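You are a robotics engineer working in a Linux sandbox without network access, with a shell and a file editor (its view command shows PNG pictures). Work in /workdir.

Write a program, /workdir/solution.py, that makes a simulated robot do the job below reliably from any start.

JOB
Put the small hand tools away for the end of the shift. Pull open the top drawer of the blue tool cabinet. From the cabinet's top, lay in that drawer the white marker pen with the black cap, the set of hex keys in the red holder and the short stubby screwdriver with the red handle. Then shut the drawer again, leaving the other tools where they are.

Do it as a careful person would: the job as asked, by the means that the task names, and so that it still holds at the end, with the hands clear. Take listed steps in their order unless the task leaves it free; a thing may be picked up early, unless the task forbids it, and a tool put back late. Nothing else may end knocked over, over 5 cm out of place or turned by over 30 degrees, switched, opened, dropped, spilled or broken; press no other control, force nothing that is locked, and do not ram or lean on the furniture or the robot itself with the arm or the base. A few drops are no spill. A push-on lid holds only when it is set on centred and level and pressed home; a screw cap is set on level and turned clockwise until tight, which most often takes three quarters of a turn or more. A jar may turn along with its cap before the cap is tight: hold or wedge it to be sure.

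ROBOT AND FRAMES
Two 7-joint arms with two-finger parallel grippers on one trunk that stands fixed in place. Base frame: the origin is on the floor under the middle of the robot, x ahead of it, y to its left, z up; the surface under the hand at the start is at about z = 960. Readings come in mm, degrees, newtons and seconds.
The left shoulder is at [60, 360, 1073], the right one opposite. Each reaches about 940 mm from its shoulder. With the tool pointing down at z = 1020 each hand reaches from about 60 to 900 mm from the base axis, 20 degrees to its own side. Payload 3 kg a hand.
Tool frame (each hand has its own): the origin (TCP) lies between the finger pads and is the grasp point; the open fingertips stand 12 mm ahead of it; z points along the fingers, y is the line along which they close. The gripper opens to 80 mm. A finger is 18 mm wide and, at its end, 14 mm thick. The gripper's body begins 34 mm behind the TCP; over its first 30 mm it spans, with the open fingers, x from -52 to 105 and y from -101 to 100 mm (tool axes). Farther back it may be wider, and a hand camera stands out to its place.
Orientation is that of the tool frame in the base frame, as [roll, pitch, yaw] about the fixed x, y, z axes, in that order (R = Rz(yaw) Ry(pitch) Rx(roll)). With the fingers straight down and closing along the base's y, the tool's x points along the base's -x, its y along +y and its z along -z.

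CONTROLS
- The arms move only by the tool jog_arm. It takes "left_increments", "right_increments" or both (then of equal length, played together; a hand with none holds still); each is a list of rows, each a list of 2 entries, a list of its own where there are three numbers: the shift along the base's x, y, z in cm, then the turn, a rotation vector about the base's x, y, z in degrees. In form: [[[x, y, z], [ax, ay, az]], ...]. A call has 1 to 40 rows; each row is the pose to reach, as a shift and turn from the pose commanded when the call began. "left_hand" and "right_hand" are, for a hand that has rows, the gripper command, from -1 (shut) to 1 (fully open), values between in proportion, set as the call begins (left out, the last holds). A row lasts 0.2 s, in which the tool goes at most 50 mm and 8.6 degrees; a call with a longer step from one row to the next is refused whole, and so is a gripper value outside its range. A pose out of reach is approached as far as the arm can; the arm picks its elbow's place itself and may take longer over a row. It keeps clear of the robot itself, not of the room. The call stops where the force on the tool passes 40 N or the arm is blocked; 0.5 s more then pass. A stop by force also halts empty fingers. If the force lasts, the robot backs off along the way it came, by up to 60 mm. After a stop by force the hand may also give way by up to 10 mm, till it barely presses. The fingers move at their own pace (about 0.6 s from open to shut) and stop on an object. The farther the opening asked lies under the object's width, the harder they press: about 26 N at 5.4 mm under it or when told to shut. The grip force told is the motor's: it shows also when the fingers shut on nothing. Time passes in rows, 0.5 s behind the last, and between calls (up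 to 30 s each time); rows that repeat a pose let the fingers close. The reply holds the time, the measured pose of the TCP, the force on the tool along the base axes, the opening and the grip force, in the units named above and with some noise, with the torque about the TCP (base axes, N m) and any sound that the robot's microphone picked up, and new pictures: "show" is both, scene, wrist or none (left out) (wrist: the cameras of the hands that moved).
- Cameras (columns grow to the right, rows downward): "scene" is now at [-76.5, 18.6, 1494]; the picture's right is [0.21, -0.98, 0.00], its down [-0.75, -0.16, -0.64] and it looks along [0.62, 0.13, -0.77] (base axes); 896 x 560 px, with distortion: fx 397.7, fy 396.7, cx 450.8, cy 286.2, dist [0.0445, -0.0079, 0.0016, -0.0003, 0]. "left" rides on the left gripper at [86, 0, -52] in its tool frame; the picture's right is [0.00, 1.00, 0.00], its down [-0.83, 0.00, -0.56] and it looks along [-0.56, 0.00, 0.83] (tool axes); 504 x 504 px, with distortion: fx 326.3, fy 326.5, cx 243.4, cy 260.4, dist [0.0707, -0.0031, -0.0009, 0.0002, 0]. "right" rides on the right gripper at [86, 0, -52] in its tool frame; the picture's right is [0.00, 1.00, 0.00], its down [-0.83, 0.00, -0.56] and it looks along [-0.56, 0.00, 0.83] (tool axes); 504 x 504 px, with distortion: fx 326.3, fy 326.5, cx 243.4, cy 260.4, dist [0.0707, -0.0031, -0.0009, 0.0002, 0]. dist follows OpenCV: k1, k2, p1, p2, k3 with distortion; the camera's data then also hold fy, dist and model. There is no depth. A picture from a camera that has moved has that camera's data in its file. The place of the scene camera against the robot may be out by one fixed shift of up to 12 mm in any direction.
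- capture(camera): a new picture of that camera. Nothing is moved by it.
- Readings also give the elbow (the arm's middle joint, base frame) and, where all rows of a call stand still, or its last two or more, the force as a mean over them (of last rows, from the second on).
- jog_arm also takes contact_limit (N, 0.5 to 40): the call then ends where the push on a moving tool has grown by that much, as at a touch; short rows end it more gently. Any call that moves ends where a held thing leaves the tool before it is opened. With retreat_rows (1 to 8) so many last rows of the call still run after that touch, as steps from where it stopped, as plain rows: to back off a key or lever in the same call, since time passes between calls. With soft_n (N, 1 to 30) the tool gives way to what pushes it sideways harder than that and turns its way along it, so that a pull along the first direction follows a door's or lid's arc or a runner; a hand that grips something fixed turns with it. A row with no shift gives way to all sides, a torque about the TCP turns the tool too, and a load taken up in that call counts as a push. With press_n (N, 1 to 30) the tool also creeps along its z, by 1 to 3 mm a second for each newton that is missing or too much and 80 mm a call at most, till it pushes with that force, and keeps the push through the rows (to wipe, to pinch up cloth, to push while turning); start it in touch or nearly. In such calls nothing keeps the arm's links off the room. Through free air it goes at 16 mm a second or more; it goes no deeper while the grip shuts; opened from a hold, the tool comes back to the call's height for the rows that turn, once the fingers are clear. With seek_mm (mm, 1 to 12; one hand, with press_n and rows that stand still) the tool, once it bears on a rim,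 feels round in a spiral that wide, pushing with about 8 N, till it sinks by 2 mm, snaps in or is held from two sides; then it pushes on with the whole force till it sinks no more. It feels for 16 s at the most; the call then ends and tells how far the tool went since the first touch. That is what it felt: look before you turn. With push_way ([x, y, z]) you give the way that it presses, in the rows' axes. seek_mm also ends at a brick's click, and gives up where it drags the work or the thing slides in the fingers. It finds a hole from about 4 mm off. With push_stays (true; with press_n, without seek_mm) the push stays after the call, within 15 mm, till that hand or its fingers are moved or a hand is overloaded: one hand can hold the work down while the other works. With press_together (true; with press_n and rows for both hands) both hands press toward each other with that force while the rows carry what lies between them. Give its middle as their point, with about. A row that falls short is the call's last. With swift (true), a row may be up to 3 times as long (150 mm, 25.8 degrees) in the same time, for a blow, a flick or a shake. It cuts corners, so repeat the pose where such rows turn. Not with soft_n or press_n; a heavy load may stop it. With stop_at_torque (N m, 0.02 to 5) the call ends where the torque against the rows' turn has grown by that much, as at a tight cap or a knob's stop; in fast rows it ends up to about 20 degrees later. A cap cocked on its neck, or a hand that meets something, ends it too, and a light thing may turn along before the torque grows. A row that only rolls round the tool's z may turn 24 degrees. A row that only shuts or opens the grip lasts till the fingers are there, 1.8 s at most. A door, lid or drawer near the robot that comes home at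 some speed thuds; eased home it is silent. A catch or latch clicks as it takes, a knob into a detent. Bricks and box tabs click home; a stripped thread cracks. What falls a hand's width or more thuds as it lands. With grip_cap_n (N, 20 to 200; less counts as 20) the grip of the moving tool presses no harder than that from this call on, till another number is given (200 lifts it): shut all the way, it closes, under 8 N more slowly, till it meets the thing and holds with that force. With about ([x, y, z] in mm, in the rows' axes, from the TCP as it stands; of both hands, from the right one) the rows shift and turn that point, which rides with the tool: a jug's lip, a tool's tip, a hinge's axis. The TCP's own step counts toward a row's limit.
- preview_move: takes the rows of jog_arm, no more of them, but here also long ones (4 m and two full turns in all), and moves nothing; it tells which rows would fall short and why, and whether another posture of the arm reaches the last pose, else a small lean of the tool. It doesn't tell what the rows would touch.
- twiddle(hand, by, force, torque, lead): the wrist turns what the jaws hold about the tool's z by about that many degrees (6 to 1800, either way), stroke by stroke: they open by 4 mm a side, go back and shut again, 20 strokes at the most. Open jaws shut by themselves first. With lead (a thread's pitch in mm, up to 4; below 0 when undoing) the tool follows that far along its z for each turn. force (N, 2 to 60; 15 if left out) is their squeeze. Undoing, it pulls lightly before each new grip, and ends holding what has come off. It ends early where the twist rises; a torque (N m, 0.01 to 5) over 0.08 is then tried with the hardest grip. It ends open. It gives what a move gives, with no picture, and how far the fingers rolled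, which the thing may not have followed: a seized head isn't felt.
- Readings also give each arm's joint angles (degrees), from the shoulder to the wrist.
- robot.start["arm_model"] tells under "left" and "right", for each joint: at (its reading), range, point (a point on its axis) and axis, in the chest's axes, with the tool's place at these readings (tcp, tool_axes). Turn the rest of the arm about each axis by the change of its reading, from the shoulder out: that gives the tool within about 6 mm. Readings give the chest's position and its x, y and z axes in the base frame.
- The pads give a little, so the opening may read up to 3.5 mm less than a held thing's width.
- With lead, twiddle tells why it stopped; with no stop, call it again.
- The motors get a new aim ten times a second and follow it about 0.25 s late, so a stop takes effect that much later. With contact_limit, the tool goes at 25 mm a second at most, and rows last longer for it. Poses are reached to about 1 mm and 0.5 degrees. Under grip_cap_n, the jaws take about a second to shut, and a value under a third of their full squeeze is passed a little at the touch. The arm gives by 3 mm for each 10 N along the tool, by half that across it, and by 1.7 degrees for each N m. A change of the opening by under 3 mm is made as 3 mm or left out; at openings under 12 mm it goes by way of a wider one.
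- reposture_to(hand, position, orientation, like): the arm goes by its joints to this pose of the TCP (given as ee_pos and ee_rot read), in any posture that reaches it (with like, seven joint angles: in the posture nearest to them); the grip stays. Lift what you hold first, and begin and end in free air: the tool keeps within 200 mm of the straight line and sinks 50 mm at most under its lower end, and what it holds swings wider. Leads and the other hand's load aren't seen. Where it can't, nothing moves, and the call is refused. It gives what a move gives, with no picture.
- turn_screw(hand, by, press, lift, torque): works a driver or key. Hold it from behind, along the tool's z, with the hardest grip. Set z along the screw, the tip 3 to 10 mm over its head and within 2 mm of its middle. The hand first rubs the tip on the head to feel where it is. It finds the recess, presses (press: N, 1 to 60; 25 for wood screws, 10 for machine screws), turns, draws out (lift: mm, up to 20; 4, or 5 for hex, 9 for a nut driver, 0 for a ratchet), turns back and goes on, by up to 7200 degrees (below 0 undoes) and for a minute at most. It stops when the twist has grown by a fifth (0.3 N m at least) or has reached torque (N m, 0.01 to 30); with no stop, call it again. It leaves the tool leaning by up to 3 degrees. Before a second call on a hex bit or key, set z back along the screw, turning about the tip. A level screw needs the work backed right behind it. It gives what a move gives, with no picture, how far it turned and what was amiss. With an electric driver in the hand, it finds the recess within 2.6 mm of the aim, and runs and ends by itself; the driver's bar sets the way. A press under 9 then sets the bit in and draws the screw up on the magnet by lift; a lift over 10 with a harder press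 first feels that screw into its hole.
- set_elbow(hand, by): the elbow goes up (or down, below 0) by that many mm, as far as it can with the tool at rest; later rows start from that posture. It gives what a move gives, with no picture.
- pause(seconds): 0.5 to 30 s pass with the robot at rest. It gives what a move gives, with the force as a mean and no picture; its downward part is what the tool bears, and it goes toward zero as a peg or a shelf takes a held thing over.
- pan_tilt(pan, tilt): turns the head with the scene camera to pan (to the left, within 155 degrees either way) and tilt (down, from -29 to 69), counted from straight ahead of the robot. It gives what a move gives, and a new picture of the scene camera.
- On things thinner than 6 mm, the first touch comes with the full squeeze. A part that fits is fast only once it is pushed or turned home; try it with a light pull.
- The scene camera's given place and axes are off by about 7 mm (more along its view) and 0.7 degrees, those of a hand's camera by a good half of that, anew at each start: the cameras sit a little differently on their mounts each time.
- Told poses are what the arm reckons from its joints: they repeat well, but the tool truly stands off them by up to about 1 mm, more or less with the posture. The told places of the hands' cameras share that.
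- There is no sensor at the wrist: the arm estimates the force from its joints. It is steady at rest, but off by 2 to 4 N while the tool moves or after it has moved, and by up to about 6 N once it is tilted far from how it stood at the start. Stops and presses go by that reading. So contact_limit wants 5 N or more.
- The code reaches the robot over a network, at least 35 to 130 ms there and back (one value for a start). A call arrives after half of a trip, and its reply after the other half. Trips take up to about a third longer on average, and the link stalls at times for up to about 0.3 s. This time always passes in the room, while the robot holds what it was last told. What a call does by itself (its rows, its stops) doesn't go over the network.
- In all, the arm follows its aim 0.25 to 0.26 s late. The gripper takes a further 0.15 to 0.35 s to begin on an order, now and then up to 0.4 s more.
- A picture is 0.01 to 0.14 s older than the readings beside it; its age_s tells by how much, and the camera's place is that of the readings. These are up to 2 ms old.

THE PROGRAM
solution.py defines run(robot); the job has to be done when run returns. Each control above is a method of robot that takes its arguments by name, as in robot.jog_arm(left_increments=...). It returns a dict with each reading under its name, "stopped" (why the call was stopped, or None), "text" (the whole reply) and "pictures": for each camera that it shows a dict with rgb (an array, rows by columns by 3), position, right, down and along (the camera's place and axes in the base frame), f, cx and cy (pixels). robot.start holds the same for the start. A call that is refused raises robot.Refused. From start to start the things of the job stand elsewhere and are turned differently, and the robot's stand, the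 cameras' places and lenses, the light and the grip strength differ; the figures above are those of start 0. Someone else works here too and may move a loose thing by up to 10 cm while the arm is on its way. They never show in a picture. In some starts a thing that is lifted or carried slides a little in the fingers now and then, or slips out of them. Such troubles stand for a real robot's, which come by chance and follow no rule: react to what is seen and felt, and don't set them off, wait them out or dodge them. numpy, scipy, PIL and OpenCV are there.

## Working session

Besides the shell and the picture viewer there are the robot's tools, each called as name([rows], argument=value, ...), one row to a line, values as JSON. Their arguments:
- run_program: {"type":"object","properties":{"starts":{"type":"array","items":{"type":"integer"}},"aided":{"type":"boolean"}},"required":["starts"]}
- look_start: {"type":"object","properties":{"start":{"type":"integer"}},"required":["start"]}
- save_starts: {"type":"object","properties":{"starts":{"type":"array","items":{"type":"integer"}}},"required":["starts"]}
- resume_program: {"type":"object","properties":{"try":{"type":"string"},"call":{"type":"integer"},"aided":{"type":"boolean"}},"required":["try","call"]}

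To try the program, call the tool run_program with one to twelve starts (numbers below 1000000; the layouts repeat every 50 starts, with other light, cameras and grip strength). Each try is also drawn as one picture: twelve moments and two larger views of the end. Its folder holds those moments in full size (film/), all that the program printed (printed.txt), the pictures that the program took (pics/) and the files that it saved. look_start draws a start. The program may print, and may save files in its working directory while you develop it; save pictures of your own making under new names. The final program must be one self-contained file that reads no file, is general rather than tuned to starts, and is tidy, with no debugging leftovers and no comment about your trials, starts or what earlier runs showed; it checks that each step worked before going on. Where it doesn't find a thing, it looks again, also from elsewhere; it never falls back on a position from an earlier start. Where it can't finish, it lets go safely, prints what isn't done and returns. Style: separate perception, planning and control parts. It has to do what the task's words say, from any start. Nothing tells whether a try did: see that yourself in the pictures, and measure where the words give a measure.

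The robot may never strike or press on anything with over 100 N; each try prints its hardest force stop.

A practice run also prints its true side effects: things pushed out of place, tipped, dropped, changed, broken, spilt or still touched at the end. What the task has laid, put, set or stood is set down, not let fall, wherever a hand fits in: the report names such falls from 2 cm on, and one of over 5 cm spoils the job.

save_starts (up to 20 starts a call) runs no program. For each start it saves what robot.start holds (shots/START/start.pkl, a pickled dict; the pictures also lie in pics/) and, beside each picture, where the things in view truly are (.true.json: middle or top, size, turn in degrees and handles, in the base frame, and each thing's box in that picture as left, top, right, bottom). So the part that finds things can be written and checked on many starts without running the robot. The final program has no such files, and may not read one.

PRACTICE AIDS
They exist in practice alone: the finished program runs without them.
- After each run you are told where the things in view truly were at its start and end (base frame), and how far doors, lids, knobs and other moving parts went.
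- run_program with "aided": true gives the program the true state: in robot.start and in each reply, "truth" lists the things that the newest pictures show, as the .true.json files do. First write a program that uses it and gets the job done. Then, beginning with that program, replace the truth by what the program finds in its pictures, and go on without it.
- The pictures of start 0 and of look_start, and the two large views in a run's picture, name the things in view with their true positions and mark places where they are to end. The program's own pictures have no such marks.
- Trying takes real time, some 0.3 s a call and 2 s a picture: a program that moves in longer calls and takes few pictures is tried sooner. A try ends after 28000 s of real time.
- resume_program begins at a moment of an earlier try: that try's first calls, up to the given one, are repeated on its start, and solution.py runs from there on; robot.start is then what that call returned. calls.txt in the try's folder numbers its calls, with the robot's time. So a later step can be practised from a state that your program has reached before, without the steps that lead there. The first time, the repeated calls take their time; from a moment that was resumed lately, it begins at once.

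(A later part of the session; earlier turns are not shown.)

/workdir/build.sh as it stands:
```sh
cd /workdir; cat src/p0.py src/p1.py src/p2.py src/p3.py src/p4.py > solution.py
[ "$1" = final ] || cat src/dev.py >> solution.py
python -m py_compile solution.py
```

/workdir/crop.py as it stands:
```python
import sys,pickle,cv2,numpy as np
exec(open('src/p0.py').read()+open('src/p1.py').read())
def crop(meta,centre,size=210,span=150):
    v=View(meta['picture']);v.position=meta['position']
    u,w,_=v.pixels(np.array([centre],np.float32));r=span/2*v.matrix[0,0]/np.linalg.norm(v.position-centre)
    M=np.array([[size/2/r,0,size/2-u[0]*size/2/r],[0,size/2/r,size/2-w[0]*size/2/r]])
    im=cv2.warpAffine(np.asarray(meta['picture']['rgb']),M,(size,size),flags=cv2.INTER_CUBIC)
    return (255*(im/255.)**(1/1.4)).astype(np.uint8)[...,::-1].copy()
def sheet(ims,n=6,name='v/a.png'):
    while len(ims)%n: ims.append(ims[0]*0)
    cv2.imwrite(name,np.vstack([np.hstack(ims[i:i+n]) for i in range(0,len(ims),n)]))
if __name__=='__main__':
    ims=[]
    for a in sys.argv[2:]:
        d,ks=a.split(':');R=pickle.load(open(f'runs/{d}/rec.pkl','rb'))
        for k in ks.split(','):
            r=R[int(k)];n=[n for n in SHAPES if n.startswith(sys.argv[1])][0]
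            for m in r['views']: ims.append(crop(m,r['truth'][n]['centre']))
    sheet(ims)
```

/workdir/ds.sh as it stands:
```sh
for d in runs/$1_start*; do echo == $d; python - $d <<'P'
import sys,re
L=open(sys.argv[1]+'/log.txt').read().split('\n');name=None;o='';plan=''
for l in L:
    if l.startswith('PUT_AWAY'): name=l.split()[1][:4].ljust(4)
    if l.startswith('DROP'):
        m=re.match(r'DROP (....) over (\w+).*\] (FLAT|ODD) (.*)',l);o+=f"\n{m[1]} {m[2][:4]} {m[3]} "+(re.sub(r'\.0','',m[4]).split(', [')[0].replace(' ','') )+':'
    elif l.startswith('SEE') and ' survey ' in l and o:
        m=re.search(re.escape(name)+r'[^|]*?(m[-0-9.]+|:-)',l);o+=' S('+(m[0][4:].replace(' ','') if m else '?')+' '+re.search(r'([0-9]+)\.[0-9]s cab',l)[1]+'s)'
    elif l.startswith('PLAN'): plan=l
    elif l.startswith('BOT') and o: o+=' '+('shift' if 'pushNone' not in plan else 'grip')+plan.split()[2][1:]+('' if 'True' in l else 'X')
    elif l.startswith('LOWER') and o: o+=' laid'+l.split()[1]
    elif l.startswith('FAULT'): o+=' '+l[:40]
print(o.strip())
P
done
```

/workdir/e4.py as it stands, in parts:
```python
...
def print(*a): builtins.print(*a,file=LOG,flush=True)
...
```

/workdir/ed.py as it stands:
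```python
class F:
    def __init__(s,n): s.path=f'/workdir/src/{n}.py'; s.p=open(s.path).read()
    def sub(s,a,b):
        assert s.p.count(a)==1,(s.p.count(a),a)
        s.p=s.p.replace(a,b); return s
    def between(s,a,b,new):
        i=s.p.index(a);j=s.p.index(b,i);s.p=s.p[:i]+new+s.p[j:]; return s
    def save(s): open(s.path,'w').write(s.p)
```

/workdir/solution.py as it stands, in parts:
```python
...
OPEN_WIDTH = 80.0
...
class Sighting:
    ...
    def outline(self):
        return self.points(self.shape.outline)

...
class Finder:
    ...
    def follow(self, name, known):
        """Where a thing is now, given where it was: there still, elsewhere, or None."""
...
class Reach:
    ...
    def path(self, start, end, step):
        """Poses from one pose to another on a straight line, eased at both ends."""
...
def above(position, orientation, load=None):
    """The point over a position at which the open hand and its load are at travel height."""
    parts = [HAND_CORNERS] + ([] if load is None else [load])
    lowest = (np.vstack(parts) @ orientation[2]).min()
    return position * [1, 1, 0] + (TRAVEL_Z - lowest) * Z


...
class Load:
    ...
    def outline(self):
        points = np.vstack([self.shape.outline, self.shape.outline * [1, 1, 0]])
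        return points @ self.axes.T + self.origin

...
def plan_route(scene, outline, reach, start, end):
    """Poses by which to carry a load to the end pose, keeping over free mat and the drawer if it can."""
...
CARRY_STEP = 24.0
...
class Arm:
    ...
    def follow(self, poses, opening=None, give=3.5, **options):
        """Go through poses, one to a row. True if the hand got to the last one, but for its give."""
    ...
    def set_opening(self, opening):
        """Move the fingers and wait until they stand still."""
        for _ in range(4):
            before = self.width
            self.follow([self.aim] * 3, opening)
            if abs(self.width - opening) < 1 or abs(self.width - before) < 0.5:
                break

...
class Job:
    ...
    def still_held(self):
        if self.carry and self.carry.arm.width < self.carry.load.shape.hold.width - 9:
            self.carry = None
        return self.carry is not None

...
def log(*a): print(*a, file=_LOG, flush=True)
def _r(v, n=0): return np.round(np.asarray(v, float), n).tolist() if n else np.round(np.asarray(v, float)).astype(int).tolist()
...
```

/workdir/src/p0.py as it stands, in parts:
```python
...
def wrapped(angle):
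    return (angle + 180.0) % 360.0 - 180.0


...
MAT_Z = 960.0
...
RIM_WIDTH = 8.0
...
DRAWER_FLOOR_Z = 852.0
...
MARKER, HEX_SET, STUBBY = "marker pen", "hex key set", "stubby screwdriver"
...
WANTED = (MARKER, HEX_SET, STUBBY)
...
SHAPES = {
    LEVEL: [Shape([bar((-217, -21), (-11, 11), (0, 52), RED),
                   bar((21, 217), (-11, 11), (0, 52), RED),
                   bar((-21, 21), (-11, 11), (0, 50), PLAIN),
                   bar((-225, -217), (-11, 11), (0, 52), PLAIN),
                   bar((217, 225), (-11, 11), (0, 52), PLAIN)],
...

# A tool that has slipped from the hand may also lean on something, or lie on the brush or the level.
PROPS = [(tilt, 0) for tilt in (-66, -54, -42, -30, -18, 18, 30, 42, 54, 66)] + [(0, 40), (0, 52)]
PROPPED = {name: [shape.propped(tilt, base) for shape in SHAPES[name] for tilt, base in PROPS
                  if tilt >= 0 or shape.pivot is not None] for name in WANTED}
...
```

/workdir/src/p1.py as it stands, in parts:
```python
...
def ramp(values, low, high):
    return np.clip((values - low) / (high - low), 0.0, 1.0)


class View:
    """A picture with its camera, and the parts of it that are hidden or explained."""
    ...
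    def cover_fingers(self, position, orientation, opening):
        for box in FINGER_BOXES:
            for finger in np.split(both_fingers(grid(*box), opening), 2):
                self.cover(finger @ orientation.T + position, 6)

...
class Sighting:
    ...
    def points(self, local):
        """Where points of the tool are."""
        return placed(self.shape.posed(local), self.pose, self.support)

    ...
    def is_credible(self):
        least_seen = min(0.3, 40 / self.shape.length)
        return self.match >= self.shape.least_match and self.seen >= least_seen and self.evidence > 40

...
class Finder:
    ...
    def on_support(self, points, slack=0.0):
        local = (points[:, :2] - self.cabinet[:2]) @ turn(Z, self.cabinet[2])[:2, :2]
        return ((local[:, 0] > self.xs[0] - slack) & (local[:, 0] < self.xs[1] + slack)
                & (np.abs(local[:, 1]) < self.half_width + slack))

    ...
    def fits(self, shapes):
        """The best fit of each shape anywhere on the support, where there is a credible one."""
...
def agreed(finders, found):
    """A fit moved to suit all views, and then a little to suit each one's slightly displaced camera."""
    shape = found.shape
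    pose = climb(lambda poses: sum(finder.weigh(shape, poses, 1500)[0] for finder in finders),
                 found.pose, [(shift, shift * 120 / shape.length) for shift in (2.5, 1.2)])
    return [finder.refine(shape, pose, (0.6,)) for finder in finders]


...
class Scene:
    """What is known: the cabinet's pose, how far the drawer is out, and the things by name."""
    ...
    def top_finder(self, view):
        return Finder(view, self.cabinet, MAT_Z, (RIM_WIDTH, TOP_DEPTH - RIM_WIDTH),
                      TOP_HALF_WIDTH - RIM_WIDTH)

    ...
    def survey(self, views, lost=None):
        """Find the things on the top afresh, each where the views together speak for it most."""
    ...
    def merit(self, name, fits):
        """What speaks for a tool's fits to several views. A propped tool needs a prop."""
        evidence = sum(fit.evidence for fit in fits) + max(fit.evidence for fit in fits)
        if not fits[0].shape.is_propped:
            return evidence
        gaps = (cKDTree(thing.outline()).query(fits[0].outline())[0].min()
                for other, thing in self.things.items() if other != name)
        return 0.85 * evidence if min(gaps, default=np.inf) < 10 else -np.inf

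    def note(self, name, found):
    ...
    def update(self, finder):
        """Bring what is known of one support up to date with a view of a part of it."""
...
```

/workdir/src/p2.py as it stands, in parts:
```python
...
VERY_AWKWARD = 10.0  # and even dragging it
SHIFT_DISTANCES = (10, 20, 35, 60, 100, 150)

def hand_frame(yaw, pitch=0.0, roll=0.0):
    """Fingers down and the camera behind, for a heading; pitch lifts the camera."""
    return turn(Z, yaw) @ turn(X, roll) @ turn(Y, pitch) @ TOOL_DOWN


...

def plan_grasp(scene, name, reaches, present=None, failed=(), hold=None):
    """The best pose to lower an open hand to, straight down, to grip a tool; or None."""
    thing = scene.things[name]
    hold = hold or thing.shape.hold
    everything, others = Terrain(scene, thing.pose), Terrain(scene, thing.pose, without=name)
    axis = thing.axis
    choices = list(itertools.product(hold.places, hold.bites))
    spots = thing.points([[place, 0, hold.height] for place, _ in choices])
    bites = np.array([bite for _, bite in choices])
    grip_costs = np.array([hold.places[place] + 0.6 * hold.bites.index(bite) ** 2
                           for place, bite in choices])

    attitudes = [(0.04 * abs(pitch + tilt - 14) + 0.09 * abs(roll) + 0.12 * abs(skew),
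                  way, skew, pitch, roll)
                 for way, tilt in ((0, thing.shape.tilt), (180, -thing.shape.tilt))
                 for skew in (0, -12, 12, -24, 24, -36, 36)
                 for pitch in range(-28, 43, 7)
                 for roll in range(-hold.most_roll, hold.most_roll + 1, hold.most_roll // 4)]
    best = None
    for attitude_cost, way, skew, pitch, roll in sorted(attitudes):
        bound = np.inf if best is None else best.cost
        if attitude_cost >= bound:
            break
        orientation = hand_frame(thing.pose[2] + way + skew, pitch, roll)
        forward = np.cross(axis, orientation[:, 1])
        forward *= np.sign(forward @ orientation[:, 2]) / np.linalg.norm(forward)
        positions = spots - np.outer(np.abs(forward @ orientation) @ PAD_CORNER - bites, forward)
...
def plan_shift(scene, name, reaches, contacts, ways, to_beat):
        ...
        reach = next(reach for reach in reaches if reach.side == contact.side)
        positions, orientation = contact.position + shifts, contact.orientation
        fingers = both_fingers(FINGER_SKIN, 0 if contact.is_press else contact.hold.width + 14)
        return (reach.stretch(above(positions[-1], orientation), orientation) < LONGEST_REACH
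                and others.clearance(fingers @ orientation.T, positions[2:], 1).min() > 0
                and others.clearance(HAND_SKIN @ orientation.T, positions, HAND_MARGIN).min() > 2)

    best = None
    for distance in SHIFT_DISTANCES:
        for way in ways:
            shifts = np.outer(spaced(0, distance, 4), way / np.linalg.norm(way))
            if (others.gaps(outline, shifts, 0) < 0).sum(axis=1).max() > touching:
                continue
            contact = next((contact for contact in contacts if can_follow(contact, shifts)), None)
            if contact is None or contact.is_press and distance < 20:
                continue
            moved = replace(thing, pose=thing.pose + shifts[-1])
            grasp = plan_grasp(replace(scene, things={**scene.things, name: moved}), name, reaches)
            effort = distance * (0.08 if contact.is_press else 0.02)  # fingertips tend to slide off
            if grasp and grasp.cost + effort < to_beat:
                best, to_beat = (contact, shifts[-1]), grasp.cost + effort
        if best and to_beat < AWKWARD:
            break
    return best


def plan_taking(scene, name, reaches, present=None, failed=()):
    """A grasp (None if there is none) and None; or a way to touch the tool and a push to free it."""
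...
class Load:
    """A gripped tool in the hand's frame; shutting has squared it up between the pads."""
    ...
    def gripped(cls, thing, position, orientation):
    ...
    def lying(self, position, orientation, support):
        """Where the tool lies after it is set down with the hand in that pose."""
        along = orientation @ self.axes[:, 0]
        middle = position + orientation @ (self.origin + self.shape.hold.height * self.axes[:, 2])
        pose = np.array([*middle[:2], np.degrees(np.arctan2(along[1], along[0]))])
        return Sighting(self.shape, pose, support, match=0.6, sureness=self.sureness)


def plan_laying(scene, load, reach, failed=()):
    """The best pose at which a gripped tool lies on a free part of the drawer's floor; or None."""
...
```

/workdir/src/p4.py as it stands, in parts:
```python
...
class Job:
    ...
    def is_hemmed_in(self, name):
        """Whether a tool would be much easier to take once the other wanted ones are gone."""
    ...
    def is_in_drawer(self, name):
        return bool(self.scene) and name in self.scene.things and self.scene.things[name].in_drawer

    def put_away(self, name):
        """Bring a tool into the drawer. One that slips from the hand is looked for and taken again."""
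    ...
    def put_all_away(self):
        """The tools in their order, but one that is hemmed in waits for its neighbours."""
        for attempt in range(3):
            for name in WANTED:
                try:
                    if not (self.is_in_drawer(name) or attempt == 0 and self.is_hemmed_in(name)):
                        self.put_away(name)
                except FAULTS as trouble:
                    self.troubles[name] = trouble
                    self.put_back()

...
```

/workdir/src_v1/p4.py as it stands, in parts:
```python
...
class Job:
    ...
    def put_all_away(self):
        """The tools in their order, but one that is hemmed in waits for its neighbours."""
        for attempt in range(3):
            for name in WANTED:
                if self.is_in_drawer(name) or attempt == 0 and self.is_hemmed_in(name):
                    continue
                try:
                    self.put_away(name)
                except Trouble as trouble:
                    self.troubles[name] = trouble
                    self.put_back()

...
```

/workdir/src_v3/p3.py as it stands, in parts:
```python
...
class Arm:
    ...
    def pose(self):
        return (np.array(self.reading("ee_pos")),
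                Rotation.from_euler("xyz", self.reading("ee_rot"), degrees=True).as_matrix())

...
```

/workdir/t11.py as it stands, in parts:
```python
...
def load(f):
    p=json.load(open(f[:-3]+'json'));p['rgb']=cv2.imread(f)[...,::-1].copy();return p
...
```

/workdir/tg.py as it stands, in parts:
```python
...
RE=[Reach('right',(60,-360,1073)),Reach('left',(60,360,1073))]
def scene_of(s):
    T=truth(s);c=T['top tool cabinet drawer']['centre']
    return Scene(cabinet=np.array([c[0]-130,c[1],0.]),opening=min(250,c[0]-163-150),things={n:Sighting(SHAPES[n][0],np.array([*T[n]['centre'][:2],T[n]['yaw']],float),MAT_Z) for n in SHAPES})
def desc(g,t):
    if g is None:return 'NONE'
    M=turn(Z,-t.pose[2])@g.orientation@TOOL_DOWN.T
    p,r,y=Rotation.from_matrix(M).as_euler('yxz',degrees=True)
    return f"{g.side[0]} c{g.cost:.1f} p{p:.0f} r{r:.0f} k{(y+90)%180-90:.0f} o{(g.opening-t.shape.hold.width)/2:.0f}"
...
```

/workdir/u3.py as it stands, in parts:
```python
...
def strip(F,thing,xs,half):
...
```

View /workdir/v/a.png

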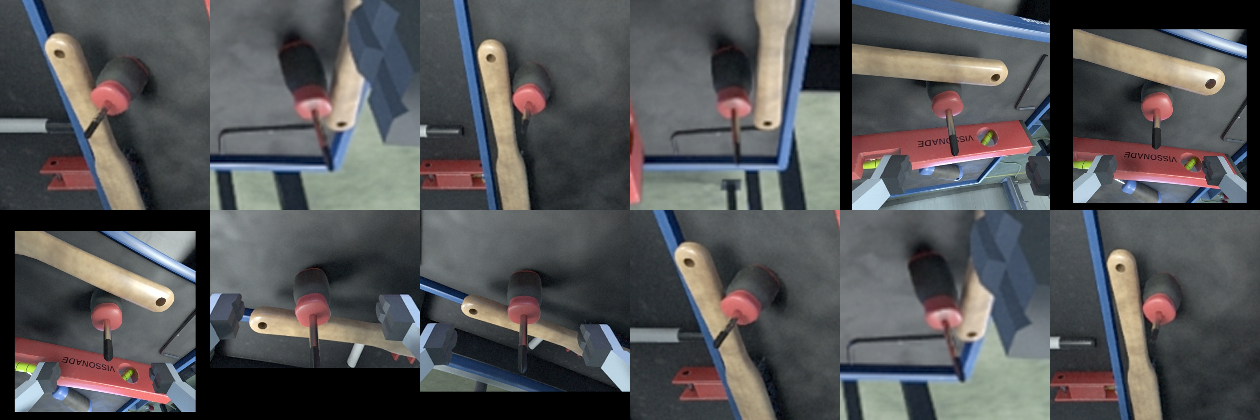

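```bash
cd /workdir && python - <<'E'
from ed import F
f=F('p0')
f.sub('''# A tool that has slipped from the hand may also lean on something, or lie on the brush or the level.
PROPS = [(tilt, 0) for tilt in (-66, -54, -42, -30, -18, 18, 30, 42, 54, 66)] + [(0, 40), (0, 52)]
''','''# A tool that has slipped from the hand may also lean, stand on end, or lie on the brush or the level.
PROPS = [(tilt, 0) for tilt in range(-66, 91, 12) if abs(tilt) > 10] + [(0, 40), (0, 52)]
''')
f.save()
f=F('p1')
f.sub('''        return 0.85 * evidence if min(gaps, default=np.inf) < 10 else -np.inf
''','''        return 0.85 * evidence if fits[0].shape.tilt == 90 or min(gaps, default=np.inf) < 10 else -np.inf
''')
f.sub("A propped tool needs a prop.","A leaning or raised tool needs a prop.")
f.save()
f=F('p2')
f.sub('''                 for pitch in range(-28, 43, 7)
''','''                 for pitch in range(-28, 43, 7)
                 if hold is not thing.shape.hold or LEVEL_PITCHES[0] <= pitch + tilt <= LEVEL_PITCHES[1]
''')
f.sub("SHIFT_DISTANCES =","LEVEL_PITCHES = (-30, 50)  # of the hand with its tool level, for there to be room in the drawer\nSHIFT_DISTANCES =")
f.sub("            moved = replace(thing, pose=thing.pose + shifts[-1])\n","            moved = replace(thing, shape=thing.shape.flat, pose=thing.pose + shifts[-1])\n")
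f.sub("            if contact is None or contact.is_press and distance < 20:\n","            if contact is None or distance < (35 if thing.shape.is_propped else 20 * contact.is_press):\n")
f.save()
f=F('p4')
f.sub('''                    if not (self.is_in_drawer(name) or attempt == 0 and self.is_hemmed_in(name)):
                        self.put_away(name)
''','''                    if self.is_in_drawer(name) or attempt == 0 and self.is_hemmed_in(name):
                        continue
                    if name in self.troubles:  # it may have been seen wrongly
                        self.scene.things.pop(name, None)
                    self.put_away(name)
''')
f.save()
E
cat > w12.py <<'E'
exec(open('tg.py').read().split("if __name__")[0])
for s in (0,8):
  sc=scene_of(s)
  for n in WANTED:
    t=sc.things[n];o=[]
    for lp in range(-60,81,10):
        R=hand_frame(t.pose[2],lp);ld=Load.gripped(t,t.points([next(iter(t.shape.hold.places)),0,t.shape.hold.height+3]),R)
        sp=plan_laying(sc,ld,RE[0]);o.append('%d:%s'%(lp,'-' if sp is None else '%.0f'%sp.cost))
    print(sc.opening,n[:4],*o)
def mk(m):
    v=View(m['picture']);v.position=m['position'];v.cover_fingers(*m['pose'],m['width']);return v
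import pickle
R=pickle.load(open('runs/047_start16/rec.pkl','rb'))
for k in (54,61):
    r=R[k];way=lambda n,i: SHAPES[n][i] if i<100 else None
    sc=Scene(r['cabinet'],r['opening'],{n:Sighting(way(n,b[0]),b[1],b[2],match=b[3]) for n,b in r['before'].items()})
    sc.survey([mk(m) for m in r['views']],lost=STUBBY);t=sc.things[STUBBY];print(t.shape.tilt,t.pose.round(),t.match)
    g,p=plan_taking(sc,STUBBY,RE);print(desc(g,t),g and g.hold,p)
E
python w12.py
```

```text
250 mark -60:- -50:- -40:6 -30:4 -20:3 -10:3 0:1 10:1 20:1 30:1 40:3 50:4 60:7 70:- 80:-
250 hex  -60:- -50:5 -40:4 -30:2 -20:2 -10:2 0:1 10:1 20:1 30:1 40:2 50:4 60:6 70:7 80:-
250 stub -60:- -50:8 -40:6 -30:4 -20:4 -10:3 0:2 10:1 20:1 30:1 40:1 50:2 60:4 70:7 80:-
208.0 mark -60:- -50:- -40:- -30:- -20:- -10:6 0:5 10:3 20:2 30:4 40:5 50:7 60:10 70:- 80:-
208.0 hex  -60:- -50:- -40:- -30:- -20:7 -10:5 0:3 10:2 20:1 30:3 40:4 50:6 60:8 70:- 80:-
208.0 stub -60:- -50:- -40:- -30:- -20:7 -10:5 0:3 10:2 20:1 30:1 40:3 50:4 60:6 70:- 80:-
90 [543. 171. 176.] 0.9265822966518132
l c3.6 p-28 r0 k0 o-0 Hold(height=12, width=6, places={24: 0, 30: 0.3, 36: 0.8}, bites=(6, 4, 2), loose_bites=(), most_roll=16, is_loose=False) [-0.094684   34.99987193  0.        ]
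90 [544. 177. 157.] 0.911273362068721
l c3.8 p42 r0 k0 o-0 Hold(height=12, width=6, places={24: 0, 30: 0.3, 36: 0.8}, bites=(6, 4, 2), loose_bites=(), most_roll=16, is_loose=False) [ 13.48134773 -32.29943132   0.        ]
```

```bash
cd /workdir && python - <<'E'
from ed import F
f=F('p2')
f.sub("LEVEL_PITCHES = (-30, 50)  # of the hand with its tool level, for there to be room in the drawer\n","")
f.sub("                 if hold is not thing.shape.hold or LEVEL_PITCHES[0] <= pitch + tilt <= LEVEL_PITCHES[1]\n",
      "                 if hold is not thing.shape.hold or fits_drawer(scene, pitch + tilt)\n")
f.sub('''def plan_grasp(''','''def fits_drawer(scene, pitch):
    """Whether there is room in the drawer for a hand that holds its tool level at that pitch."""
    return (-15 if scene.opening < 230 else -30) < pitch < 55


def plan_grasp(''')
f.sub('''            if contact is None or distance < (35 if thing.shape.is_propped else 20 * contact.is_press):
                continue
''','''            if contact is None or distance < 20 and contact.is_press:
                continue
''')
f.sub('''    for distance in SHIFT_DISTANCES:
''','''    for distance in SHIFT_DISTANCES[2 if thing.shape.is_propped else 0:]:  # far enough to lie flat
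''')
f.save()
E
cat > w13.py <<'E'
import sys
S=sys.argv[1];exec(open('tg.py').read().split("if __name__")[0].replace("'src/","'"+S+"/"))
for s in range(45):
    sc=scene_of(s);sc.opening=min(248,sc.cabinet[0]-192);o=[]
    for n in WANTED:
        for i in range(4):
            t=sc.things[n];g,p=plan_taking(sc,n,RE);o.append(desc(g,t)+('' if p is None else ' push%.0f'%np.linalg.norm(p)))
            if p is None: break
            t.pose=t.pose+p
        sc.things.pop(n)
        if g and p is None:
            ld=Load.gripped(t,g.position,g.orientation);sp=plan_laying(sc,ld,[r for r in RE if r.side==g.side][0])
            o.append('NOLAY |' if sp is None else 'L%.0f |'%sp.cost)
            if sp: sc.things[n]=ld.lying(sp.position,sp.orientation,DRAWER_FLOOR_Z)
    print(s,int(sc.opening),*o,flush=True)
E
python w13.py src > o1.txt & python w13.py src_v3 > o2.txt; wait; diff o2.txt o1.txt | cut -c1-200; grep -c . o1.txt; grep "NOLAY\|NONE" o1.txt | cut -c1-200
```

```text
45
```

```bash
cd /workdir && cat > src/drop2.py <<'E'


# ---- practice harness: let a carried tool go somewhere on its ordinary way, near the cabinet's front rim
DROPS = 2
_rng = np.random.default_rng()
_dropped = {}
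_ld = Job.lay_down
def _lay_down(self):
    c = self.carry; name, arm, outline = c.name, c.arm, c.load.outline()
    spot = plan_laying(self.scene, c.load, arm.reach)
    if _dropped.get(name, 0) >= DROPS or c.source.in_drawer or spot is None: return _ld(self)
    _dropped[name] = _dropped.get(name, 0) + 1
    route = [arm.aim] + plan_route(self.scene, outline, arm.reach, arm.aim, (above(spot.position, spot.orientation, outline), spot.orientation))
    poses = [p for a, b in zip(route, route[1:]) for p in arm.reach.path(a, b, CARRY_STEP)]
    poses = [(np.maximum(p, above(p, o, outline)), o) for p, o in poses]
    depth = np.array([p[0] - self.scene.cabinet[0] for p, _ in poses])
    w = 0.15 + np.exp(-(depth / 50) ** 2); k = max(_rng.choice(len(poses), p=w / w.sum()) - 1, 1)
    if not (arm.follow(poses[:k]) and self.still_held()): return False
    arm.follow(poses[k:k + 4] or poses[-1:], c.load.shape.hold.width + 25); self.carry = None
    arm.set_opening(OPEN_WIDTH)
    log('DROP', name[:4], 'over', 'd%d' % depth[min(k + 1, len(poses) - 1)], _r(poses[k][0]), 'FLAT', '')
    return False
Job.lay_down = _lay_down
E
sed -i 's/over (\\w+)/over (\\S+)/; s/{m\[2\]\[:4\]}/{m[2][:5]}/' ds.sh
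sh build.sh && cat src/drop2.py >> solution.py && python -m py_compile solution.py && awk 'length>105' src/p*.py
```

```text
(no output)
```

run_program(starts=[3,5,7,12,13,18], aided=true)

```text
start 3: the program ran to its end; ended at 452 s after 183 calls; force stops 0; side effects: marker was dropped, not set down; hex keys was dropped, not set down; picture: runs/048_start3/film.png
truly, at the start (base frame, mm): top tool cabinet drawer middle [571.0, 50.0, 872.0], slid to 0.0 (shut 0.0, open 375.0); marker pen middle [525.0, -191.0, 969.0], turned -39.0 degrees; hex key set middle [670.0, -176.0, 974.0], turned 86.0 degrees; stubby screwdriver middle [853.0, -249.0, 976.0], turned -38.0 degrees; spirit level middle [688.0, 118.0, 986.0], turned -83.0 degrees; hex key middle [509.0, 348.0, 962.0], turned 7.0 degrees; flat screwdriver middle [797.0, 162.0, 975.0], turned -95.0 degrees; wire brush middle [488.0, 126.0, 980.0], turned -83.0 degrees; second tool cabinet drawer middle [571.0, 50.0, 779.0], slid to 0.0 (shut 0.0, open 375.0)
truly, at the end (base frame, mm): top tool cabinet drawer middle [571.0, 50.0, 872.0], slid to -0.0 (shut 0.0, open 375.0); marker pen middle [533.0, -85.0, 860.0], turned 25.0 degrees; hex key set middle [587.0, 14.0, 866.0], turned 118.0 degrees; stubby screwdriver middle [554.0, 133.0, 868.0], turned -7.0 degrees; hex key middle [509.0, 348.0, 962.0], turned 7.0 degrees
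truly, parts that move: top tool cabinet drawer slides from 0 (shut) to 375 (open) mm: 0 at the start, 0 to 247.3 on the way, -0 at the end; second tool cabinet drawer slides from 0 (shut) to 375 (open) mm: 0 at the start, 0 to 0 on the way, 0 at the end; third tool cabinet drawer slides from 0 (shut) to 375 (open) mm: 0 at the start, 0 to 0 on the way, 0 at the end; fourth tool cabinet drawer slides from 0 (shut) to 375 (open) mm: 0 at the start, 0 to 0 on the way, 0 at the end
The three tools are in the shut drawer.

start 5: the program ran to its end; ended at 350 s after 154 calls; force stops 0; side effects: marker was dropped, not set down; hex keys was dropped, not set down; picture: runs/048_start5/film.png
truly, at the start (base frame, mm): top tool cabinet drawer middle [521.0, 50.0, 872.0], slid to 0.0 (shut 0.0, open 375.0); marker pen middle [512.0, -192.0, 969.0], turned 66.0 degrees; hex key set middle [732.0, -178.0, 974.0], turned 77.0 degrees; stubby screwdriver middle [652.0, -211.0, 976.0], turned -98.0 degrees; flat screwdriver middle [689.0, 193.0, 975.0], turned -95.0 degrees; spirit level middle [579.0, 149.0, 986.0], turned -83.0 degrees; hex key middle [459.0, 348.0, 962.0], turned 7.0 degrees; wire brush middle [438.0, 126.0, 980.0], turned -82.0 degrees
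truly, at the end (base frame, mm): top tool cabinet drawer middle [521.0, 50.0, 872.0], slid to -0.0 (shut 0.0, open 375.0); hex key set middle [518.0, -30.0, 870.0], turned -151.0 degrees; stubby screwdriver middle [476.0, 48.0, 869.0], turned -180.0 degrees; hex key middle [459.0, 348.0, 962.0], turned 7.0 degrees
truly, parts that move: top tool cabinet drawer slides from 0 (shut) to 375 (open) mm: 0 at the start, 0 to 197.8 on the way, -0 at the end; second tool cabinet drawer slides from 0 (shut) to 375 (open) mm: 0 at the start, 0 to 0 on the way, 0 at the end; third tool cabinet drawer slides from 0 (shut) to 375 (open) mm: 0 at the start, 0 to 0 on the way, 0 at the end; fourth tool cabinet drawer slides from 0 (shut) to 375 (open) mm: 0 at the start, 0 to 0 on the way, 0 at the end
The three tools are in the shut drawer.

start 7: the program ran to its end; ended at 471 s after 182 calls; force stops 0; side effects: hex keys was dropped, not set down; marker was dropped, not set down; picture: runs/048_start7/film.png
truly, at the start (base frame, mm): top tool cabinet drawer middle [621.0, 50.0, 872.0], slid to 0.0 (shut 0.0, open 375.0); marker pen middle [758.0, -268.0, 969.0], turned -177.0 degrees; hex key set middle [870.0, -220.0, 974.0], turned 179.0 degrees; stubby screwdriver middle [757.0, -220.0, 976.0], turned -5.0 degrees; wire brush middle [538.0, 126.0, 980.0], turned -82.0 degrees; hex key middle [559.0, 348.0, 962.0], turned 7.0 degrees; spirit level middle [738.0, 118.0, 986.0], turned -83.0 degrees; flat screwdriver middle [847.0, 162.0, 975.0], turned -95.0 degrees
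truly, at the end (base frame, mm): top tool cabinet drawer middle [621.0, 50.0, 872.0], slid to -0.0 (shut 0.0, open 375.0); marker pen middle [715.0, -195.0, 860.0], turned -170.0 degrees; hex key set middle [593.0, -26.0, 870.0], turned -129.0 degrees; stubby screwdriver middle [602.0, 105.0, 869.0], turned 2.0 degrees; hex key middle [559.0, 348.0, 962.0], turned 7.0 degrees
truly, parts that move: top tool cabinet drawer slides from 0 (shut) to 375 (open) mm: 0 at the start, 0 to 249.3 on the way, -0 at the end; second tool cabinet drawer slides from 0 (shut) to 375 (open) mm: 0 at the start, 0 to 0 on the way, 0 at the end; third tool cabinet drawer slides from 0 (shut) to 375 (open) mm: 0 at the start, 0 to 0 on the way, 0 at the end; fourth tool cabinet drawer slides from 0 (shut) to 375 (open) mm: 0 at the start, 0 to 0 on the way, 0 at the end
The three tools are in the shut drawer.

start 12: the program ran to its end; ended at 433 s after 170 calls; force stops 0; side effects: marker was dropped, not set down; stubby screwdriver was dropped, not set down; picture: runs/048_start12/film.png
truly, at the start (base frame, mm): top tool cabinet drawer middle [521.0, 100.0, 872.0], slid to 0.0 (shut 0.0, open 375.0); marker pen middle [421.0, -93.0, 969.0], turned 92.0 degrees; hex key set middle [774.0, -144.0, 974.0], turned -21.0 degrees; stubby screwdriver middle [688.0, 65.0, 976.0], turned -105.0 degrees; flat screwdriver middle [679.0, 243.0, 975.0], turned -95.0 degrees; spirit level middle [570.0, 199.0, 986.0], turned -83.0 degrees; hex key middle [459.0, 398.0, 962.0], turned 7.0 degrees; wire brush middle [438.0, 176.0, 980.0], turned -83.0 degrees
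truly, at the end (base frame, mm): top tool cabinet drawer middle [521.0, 100.0, 872.0], slid to -0.0 (shut 0.0, open 375.0); marker pen middle [471.0, -95.0, 860.0], turned -119.0 degrees; hex key set middle [497.0, 101.0, 866.0], turned 180.0 degrees; stubby screwdriver middle [527.0, -43.0, 861.0], turned -88.0 degrees; hex key middle [459.0, 398.0, 962.0], turned 7.0 degrees
truly, parts that move: top tool cabinet drawer slides from 0 (shut) to 375 (open) mm: 0 at the start, 0 to 200.6 on the way, -0 at the end; second tool cabinet drawer slides from 0 (shut) to 375 (open) mm: 0 at the start, 0 to 0 on the way, 0 at the end; third tool cabinet drawer slides from 0 (shut) to 375 (open) mm: 0 at the start, 0 to 0 on the way, 0 at the end; fourth tool cabinet drawer slides from 0 (shut) to 375 (open) mm: 0 at the start, 0 to 0 on the way, 0 at the end
The three tools are in the shut drawer.

start 13: the program ran to its end; ended at 175 s after 79 calls; force stops 0; side effects: hex keys was dropped, not set down; stubby screwdriver was dropped, not set down; marker was dropped, not set down; picture: runs/048_start13/film.png
truly, at the start (base frame, mm): top tool cabinet drawer middle [521.0, 100.0, 872.0], slid to 0.0 (shut 0.0, open 375.0); marker pen middle [508.0, -100.0, 969.0], turned 158.0 degrees; hex key set middle [654.0, -163.0, 974.0], turned 122.0 degrees; stubby screwdriver middle [797.0, -110.0, 976.0], turned 31.0 degrees; spirit level middle [638.0, 167.0, 986.0], turned -83.0 degrees; flat screwdriver middle [747.0, 211.0, 975.0], turned -95.0 degrees; wire brush middle [438.0, 176.0, 980.0], turned -83.0 degrees; hex key middle [459.0, 398.0, 962.0], turned 7.0 degrees
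truly, at the end (base frame, mm): 
truly, parts that move: top tool cabinet drawer slides from 0 (shut) to 375 (open) mm: 0 at the start, 0 to 197.6 on the way, 18.3 at the end; second tool cabinet drawer slides from 0 (shut) to 375 (open) mm: 0 at the start, 0 to 0 on the way, 0 at the end; third tool cabinet drawer slides from 0 (shut) to 375 (open) mm: 0 at the start, 0 to 0 on the way, 0 at the end; fourth tool cabinet drawer slides from 0 (shut) to 375 (open) mm: 0 at the start, 0 to 0 on the way, 0 at the end
The three tools are in the shut drawer.

start 18: the program ran to its end; ended at 1860 s after 512 calls; force stops 0; side effects: stubby screwdriver was dropped, not set down; marker was dropped, not set down; hex keys was dropped, not set down; hex key set was let fall 6 cm into its place; picture: runs/048_start18/film.png
truly, at the start (base frame, mm): top tool cabinet drawer middle [521.0, 50.0, 872.0], slid to 0.0 (shut 0.0, open 375.0); marker pen middle [494.0, -198.0, 969.0], turned -34.0 degrees; hex key set middle [718.0, -180.0, 974.0], turned -165.0 degrees; stubby screwdriver middle [794.0, -5.0, 976.0], turned -14.0 degrees; spirit level middle [638.0, 121.0, 986.0], turned -83.0 degrees; wire brush middle [438.0, 126.0, 980.0], turned -82.0 degrees; flat screwdriver middle [747.0, 165.0, 975.0], turned -95.0 degrees; hex key middle [459.0, 348.0, 962.0], turned 7.0 degrees
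truly, at the end (base frame, mm): top tool cabinet drawer middle [521.0, 50.0, 872.0], slid to -0.0 (shut 0.0, open 375.0); hex key set middle [411.0, -53.0, 986.0], turned -164.0 degrees; hex key middle [459.0, 348.0, 962.0], turned 7.0 degrees
truly, parts that move: top tool cabinet drawer slides from 0 (shut) to 375 (open) mm: 0 at the start, 0 to 198.9 on the way, -0 at the end; second tool cabinet drawer slides from 0 (shut) to 375 (open) mm: 0 at the start, 0 to 0 on the way, 0 at the end; third tool cabinet drawer slides from 0 (shut) to 375 (open) mm: 0 at the start, 0 to 0 on the way, 0 at the end; fourth tool cabinet drawer slides from 0 (shut) to 375 (open) mm: 0 at the start, 0 to 0 on the way, 0 at the end
Not done: the hex key set is not in the drawer (it could not be sighted from above)
```

```bash
cd /workdir; sh ds.sh 048; for d in runs/048*; do grep "^SEE.*drawer" $d/log.txt | tail -1 | cut -c1-150; done
```

```text
== runs/048_start12
mark d-7 FLAT : grip1.7
hex  d25 FLAT : S(W2/0/0e[1,0,-180]m0.57 70s) grip1.0
hex  d20 FLAT : S(e[0,0,0]m0.80 36s) grip1.7 laid0.4 grip2.0
stub d-17 FLAT :
== runs/048_start13
mark d-52 FLAT : grip1.4
hex  d-35 FLAT : grip2.1
stub d-37 FLAT :
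== runs/048_start18
mark d-78 FLAT : grip1.4
hex  d0 FLAT : S(W1/18/0e[-3,-6,6]m0.75 50s) S(W0/30/0e[-1,9,20]m0.37 61s) S(W1/30/0e[-2,-16,22]m0.74 40s) S(W1/30/0e[-3,-16,22]m0.74 34s) S(W0/30/0e[0,9,20]m0.34 35s) S(W1/30/0e[-2,-17,22]m0.73 37s) S(W0/30/0e[0,8,21]m0.33 37s) S(W1/30/0e[-2,-16,22]m0.73 36s) FAULT it could not be sighted from above grip2.1
stub d37 FLAT : S(W0/-66/0e[0,-41,-111]m0.46 38s) S(W0/30/0e[-1,9,20]m0.36 44s) S(W0/-66/0e[-3,-42,-107]m0.44 45s) S(W0/-42/0e[-1,-28,-135]m0.71 43s) S(W1/30/0e[-2,-16,22]m0.74 44s) S(W0/30/0e[-1,8,21]m0.34 47s) S(W0/30/0e[0,9,22]m0.34 45s) S(W0/30/0e[-1,9,20]m0.33 47s) FAULT it could not be sighted from above S(W1/30/0e[-3,-14,16]m0.74 41s) S(W1/30/0e[-2,-16,23]m0.73 45s) S(W1/30/0e[-2,-16,23]m0.74 46s) S(W0/30/0e[0,8,21]m0.33 45s) S(W1/30/0e[-3,-14,17]m0.74 46s) S(W1/30/0e[-4,-15,19]m0.74 46s) S(W0/30/0e[0,9,23]m0.37 49s) S(W0/-66/0e[-3,-42,-111]m0.48 45s) FAULT it could not be sighted from above
== runs/048_start3
mark d16 FLAT : S(e[0,0,0]m0.89 34s) grip1.1
mark d-49 FLAT : grip1.4
hex  d-63 FLAT : grip1.8
stub d193 FLAT : S(e[-3,2,5]m0.79 13s) grip3.0
stub d19 FLAT : S(e[0,4,3]m0.60 9s) grip1.1 laid0.2
== runs/048_start5
mark d-46 FLAT : grip1.5
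hex  d-64 FLAT : grip1.4
stub d180 FLAT : S(e[-4,0,5]m0.82 11s) grip4.5
stub d125 FLAT : S(e[-1,-3,1]m0.65 9s) grip1.1 laid0.3
== runs/048_start7
mark d5 FLAT : S(e[0,4,-3]m0.83 41s) grip1.4
mark d-45 FLAT : grip2.1
hex  d-54 FLAT : grip1.6
stub d-2 FLAT : S(e[-1,-1,-7]m0.68 8s) grip1.3
stub d2 FLAT : S(e[0,-2,-11]m0.56 8s) grip1.3 laid0.1
SEE26 update drawer 195 hex  e[0, 3, -1] m0.80 | stub e[1, 2, 4] m0.69 | mark e[1, 4, 2] m0.78 0.2s cab [388.3, 101.5, 0.1]
SEE10 update drawer 194 hex  W1/0/0 e[2, 1, 180] m0.92 | stub e[-1, -2, 8] m0.67 | mark e[1, 1, -1] m0.85 s0.9 0.3s cab [389.5, 98.7, 0.1]
SEE80 update drawer 198 hex :- | stub e[-4, 2, 5] m0.94 s0.8 | mark e[-5, 1, 1] m0.86 0.1s cab [390.7, 45.3, -0.2]
SEE28 update drawer 241 hex  W1/0/0 e[0, 1, -180] m0.94 | stub e[0, 4, 9] m0.70 | mark e[1, 1, -1] m0.94 0.0s cab [437.5, 51.0, -0.1]
SEE23 update drawer 195 hex  W2/0/0 e[-2, -2, 180] m0.97 | stub e[-1, 0, 1] m0.66 0.1s cab [387.0, 48.0, 0.5]
SEE28 update drawer 245 hex  W2/0/0 e[1, -1, 180] m0.98 | stub e[1, -1, 0] m0.73 | mark e[-3, 0, 0] m0.88 0.0s cab [490.0, 53.0, 0.0]
```

```bash
cd /workdir && grep -A10 "^SHUT" runs/048_start13/log.txt | sed -E 's/ q\[[^]]*\]//' | cut -c1-120; grep -h "^DROP\|^SEE.*top\|^PLAN\|^BOT\|^FAULT\|STOP" runs/048_start18/log.txt | grep -A14 "^DROP hex" | python -c "
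import sys,re
for l in sys.stdin:
    l=l.strip()
    if l.startswith('DROP'): n=l[5:9]
    if l.startswith('SEE'): l=' '.join(l.split()[:2])+' '+' '.join(p for p in re.split(r'\| |top ',l) if p.startswith((n.strip(),'wire')))
    print(l[:110])"; python - <<'E'
exec(open('crop.py').read().split("if __name__")[0])
R=pickle.load(open('runs/048_start18/rec.pkl','rb'));ims=[]
for r in R:
    t=r['truth'].get(HEX_SET)
    if t and abs(t['centre'][0]-411)<8 and r['support']==MAT_Z: ims+=[crop(m,t['centre'],span=190) for m in r['views']];T=t
print(T)
im=cv2.imread('runs/048_start13/film.png')[600:1000,100:520];ims=ims[:11]+[cv2.resize(im,(210,210))]
sheet(ims)
E
```

```text
SHUT_DRAWER
  #70 t145.6 r n8 [126.2, 19.5, 1046.9] [180, 20, -180] F[0, 0, -2] w0.0   
  #71 t147.3 r n6 [125.7, 19.6, 965.5] [180, 20, -180] F[2, 1, -1] w0.0   
  #72 t150.1 r n11 [125.8, 19.3, 925.3] [180, 20, -180] F[-1, 1, 1] w0.0 cl10  
  #73 t155.0 r n22 [228.2, 20.0, 925.6] [180, 20, -180] F[-5, -1, 0] w0.0 cl20  
  #74 t159.9 r n22 [325.5, 19.9, 925.5] [180, 20, -180] F[-3, 0, 0] w0.0 cl20  
  #75 t164.7 r n22 [343.7, 19.8, 925.4] [180, 20, -180] F[-2, 2, 0] w0.0 cl12 STOP stopped in row 21 (right hand): the f
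  #76 t167.0 r n19 [343.8, 19.9, 925.4] [180, 20, -180] F[-4, 1, 0] w0.0 cl22 STOP stopped in row 9 (right hand): the fo
  #77 t168.8 r n6 [304.4, 20.2, 925.3] [180, 20, -180] F[-1, 1, -1] w0.0   
  #78 t170.7 r n7 [304.1, 20.6, 1046.8] [180, 20, -180] F[0, 1, -1] w0.0   
PUT_BACK
DROP hex  over d0 [400, -72, 1052] FLAT
SEE9 survey wire e[2, 0, -1] m0.94  hex  W1/18/0 e[-3, -6, 6] m0.75 
PLAN right c1.2 p28 r0 k0 gap14 at[415.6, -55.8, 992.8] pushNone
SEE10 update wire e[2, 0, -1] m0.94  hex :- 
SEE12 survey wire e[2, 1, -2] m0.94  hex  W0/30/0 e[-1, 9, 20] m0.37 
PLAN left c1.4 p-14 r0 k0 gap14 at[419.8, -37.2, 1001.1] pushNone
SEE13 update wire e[2, 1, -2] m0.94  hex :- 
SEE15 survey wire e[2, 2, -1] m0.95  hex  W1/30/0 e[-2, -16, 22] m0.74 
PLAN left c1.4 p-14 r0 k0 gap14 at[418.0, -61.8, 1001.1] pushNone
SEE16 update wire e[2, 2, -1] m0.95  hex :- 
SEE18 survey wire e[2, 1, -1] m0.95  hex  W1/30/0 e[-3, -16, 22] m0.74 
PLAN left c1.4 p-14 r0 k0 gap14 at[416.9, -62.2, 1001.1] pushNone
SEE19 update wire e[2, 1, -1] m0.95  hex :- 
SEE21 survey wire e[2, 1, -1] m0.94  hex  W0/30/0 e[0, 9, 20] m0.34 
PLAN left c1.4 p-14 r0 k0 gap14 at[420.0, -37.5, 1001.1] pushNone
{'name': 'hex key set', 'centre': [411.0, -53.0, 986.0], 'size': [105.0, 36.0, 28.0], 'yaw': -164.0, 'tilt': 88, 'foot_top_z': [960.0, 1012.0]}
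```

View /workdir/v/a.png

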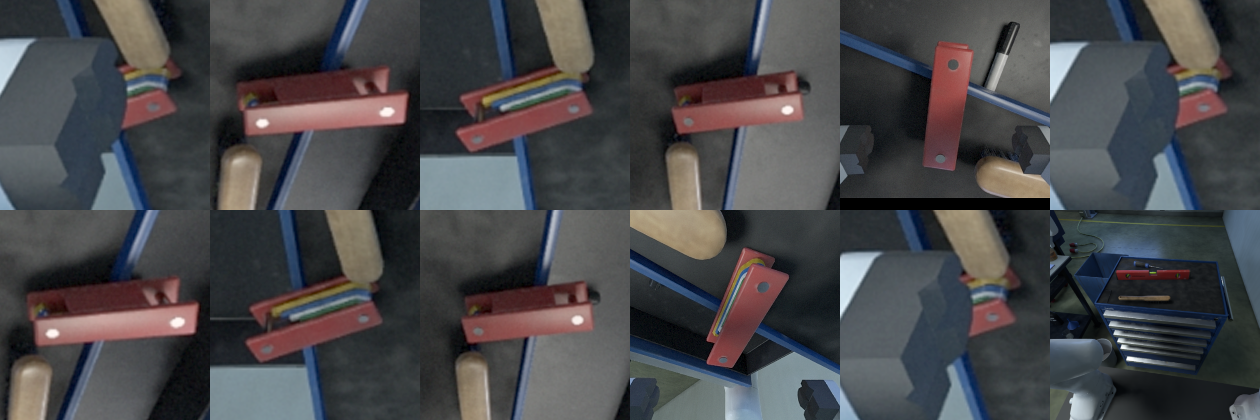

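```bash
cd /workdir && python - <<'E'
from ed import F
f=F('p1')
f.sub('''    def fits(self, shapes):
''','''    def fits(self, shapes, overhang=0.15):
''')
f.sub('''            fits = [fit for fit in fits if fit.is_credible()
                    and self.on_support(fit.outline()[shape.coloured], RIM_WIDTH).mean() > 0.85]
''','''            fits = [fit for fit in fits if fit.is_credible()
                    and self.on_support(fit.outline()[shape.coloured], RIM_WIDTH).mean() > 1 - overhang]
''')
f.sub('''            shapes = SHAPES[name] + (PROPPED[name] if name == lost else [])
            options = [agreed(finders, found) for finder in finders for found in finder.fits(shapes)]
''','''            ways = (SHAPES[name] + PROPPED[name], 0.6) if name == lost else (SHAPES[name],)
            options = [agreed(finders, found) for finder in finders for found in finder.fits(*ways)]
''')
f.sub('''        """Find the things on the top afresh, each where the views together speak for it most."""
''','''        """Find the things on the top afresh, each where the views together speak for it most.

        A lost tool may also be propped up, or reach out over the rim.
        """
''')
f.save()
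f=F('p2')
f.sub("    hazards = 2 * ramp(to_brink, 80, 20)\n","    hazards = 2 * ramp(to_brink, 80, 20) + 0.6 * ramp(np.abs(x), 50, 20)\n")
f.sub('"""How bad it would be to lose a tool over each point: on another thing, or worse, on the floor."""',
      '"""How badly a tool would land from over each point: on the floor, the rim or another thing."""')
f.save()
E
cat > w14.py <<'E'
# replay of lost-tool surveys and the following hover views: w14.py RUNDIR:k ...
exec(open('tg.py').read().split("if __name__")[0])
import pickle
def mk(m):
    v=View(m['picture']);v.position=m['position'];v.cover_fingers(*m['pose'],m['width']);return v
def show(sc,n,r):
    t=sc.things.get(n);T=r['truth'][n]
    return '-' if t is None else f"W{SHAPES[n].index(t.shape.flat)}/{t.shape.tilt} e{np.r_[t.pose[:2]-T['centre'][:2],wrapped(t.pose[2]-T['yaw'])].round()} m{t.match:.2f} s{t.seen:.1f}"
for a in sys.argv[1:]:
    d,k=a.split(':');R=pickle.load(open(f'runs/{d}/rec.pkl','rb'));k=int(k);r=R[k];n=r['lost']
    sc=Scene(r['cabinet'],r['opening'],{m:Sighting(SHAPES[m][b[0]],b[1],b[2],match=b[3]) for m,b in r['before'].items()})
    sc.survey([mk(m) for m in r['views']],lost=n);o=show(sc,n,r)
    if n in sc.things: o+=' plan '+desc(plan_taking(sc,n,RE)[0],sc.things[n])
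    sc.update(sc.top_finder(mk(R[k+1]['views'][0])));print(a,o,'| hover',show(sc,n,R[k+1]),flush=True)
E
python w14.py 048_start18:9 048_start18:15 & python w14.py 048_start18:12 047_start16:54; wait; python w11.py 0 20
```

```text
048_start18:12 W2/0 e[-2.  3. -7.] m0.86 s1.0 plan r c1.0 p14 r0 k0 o14 | hover -
048_start18:9 W2/0 e[-1.  3. -7.] m0.87 s1.0 plan r c1.0 p14 r0 k0 o14 | hover W2/0 e[-3.  1. -2.] m0.93 s1.0
047_start16:54 W0/90 e[ -8.   7. -40.] m0.93 s0.8 plan l c3.6 p-28 r0 k0 o-0 | hover W0/90 e[-14.   3. -38.] m0.87 s1.0
048_start18:15 W2/0 e[ -3.   3. 172.] m0.86 s1.0 plan r c1.6 p14 r0 k0 o14 | hover W2/0 e[   3.   -2. -179.] m0.65 s1.0
length, over tall things, legs: old/new [[1374.9, 474.7, 6.0], [1464.9, 45.5, 6.3]] 0.06817626953125
```

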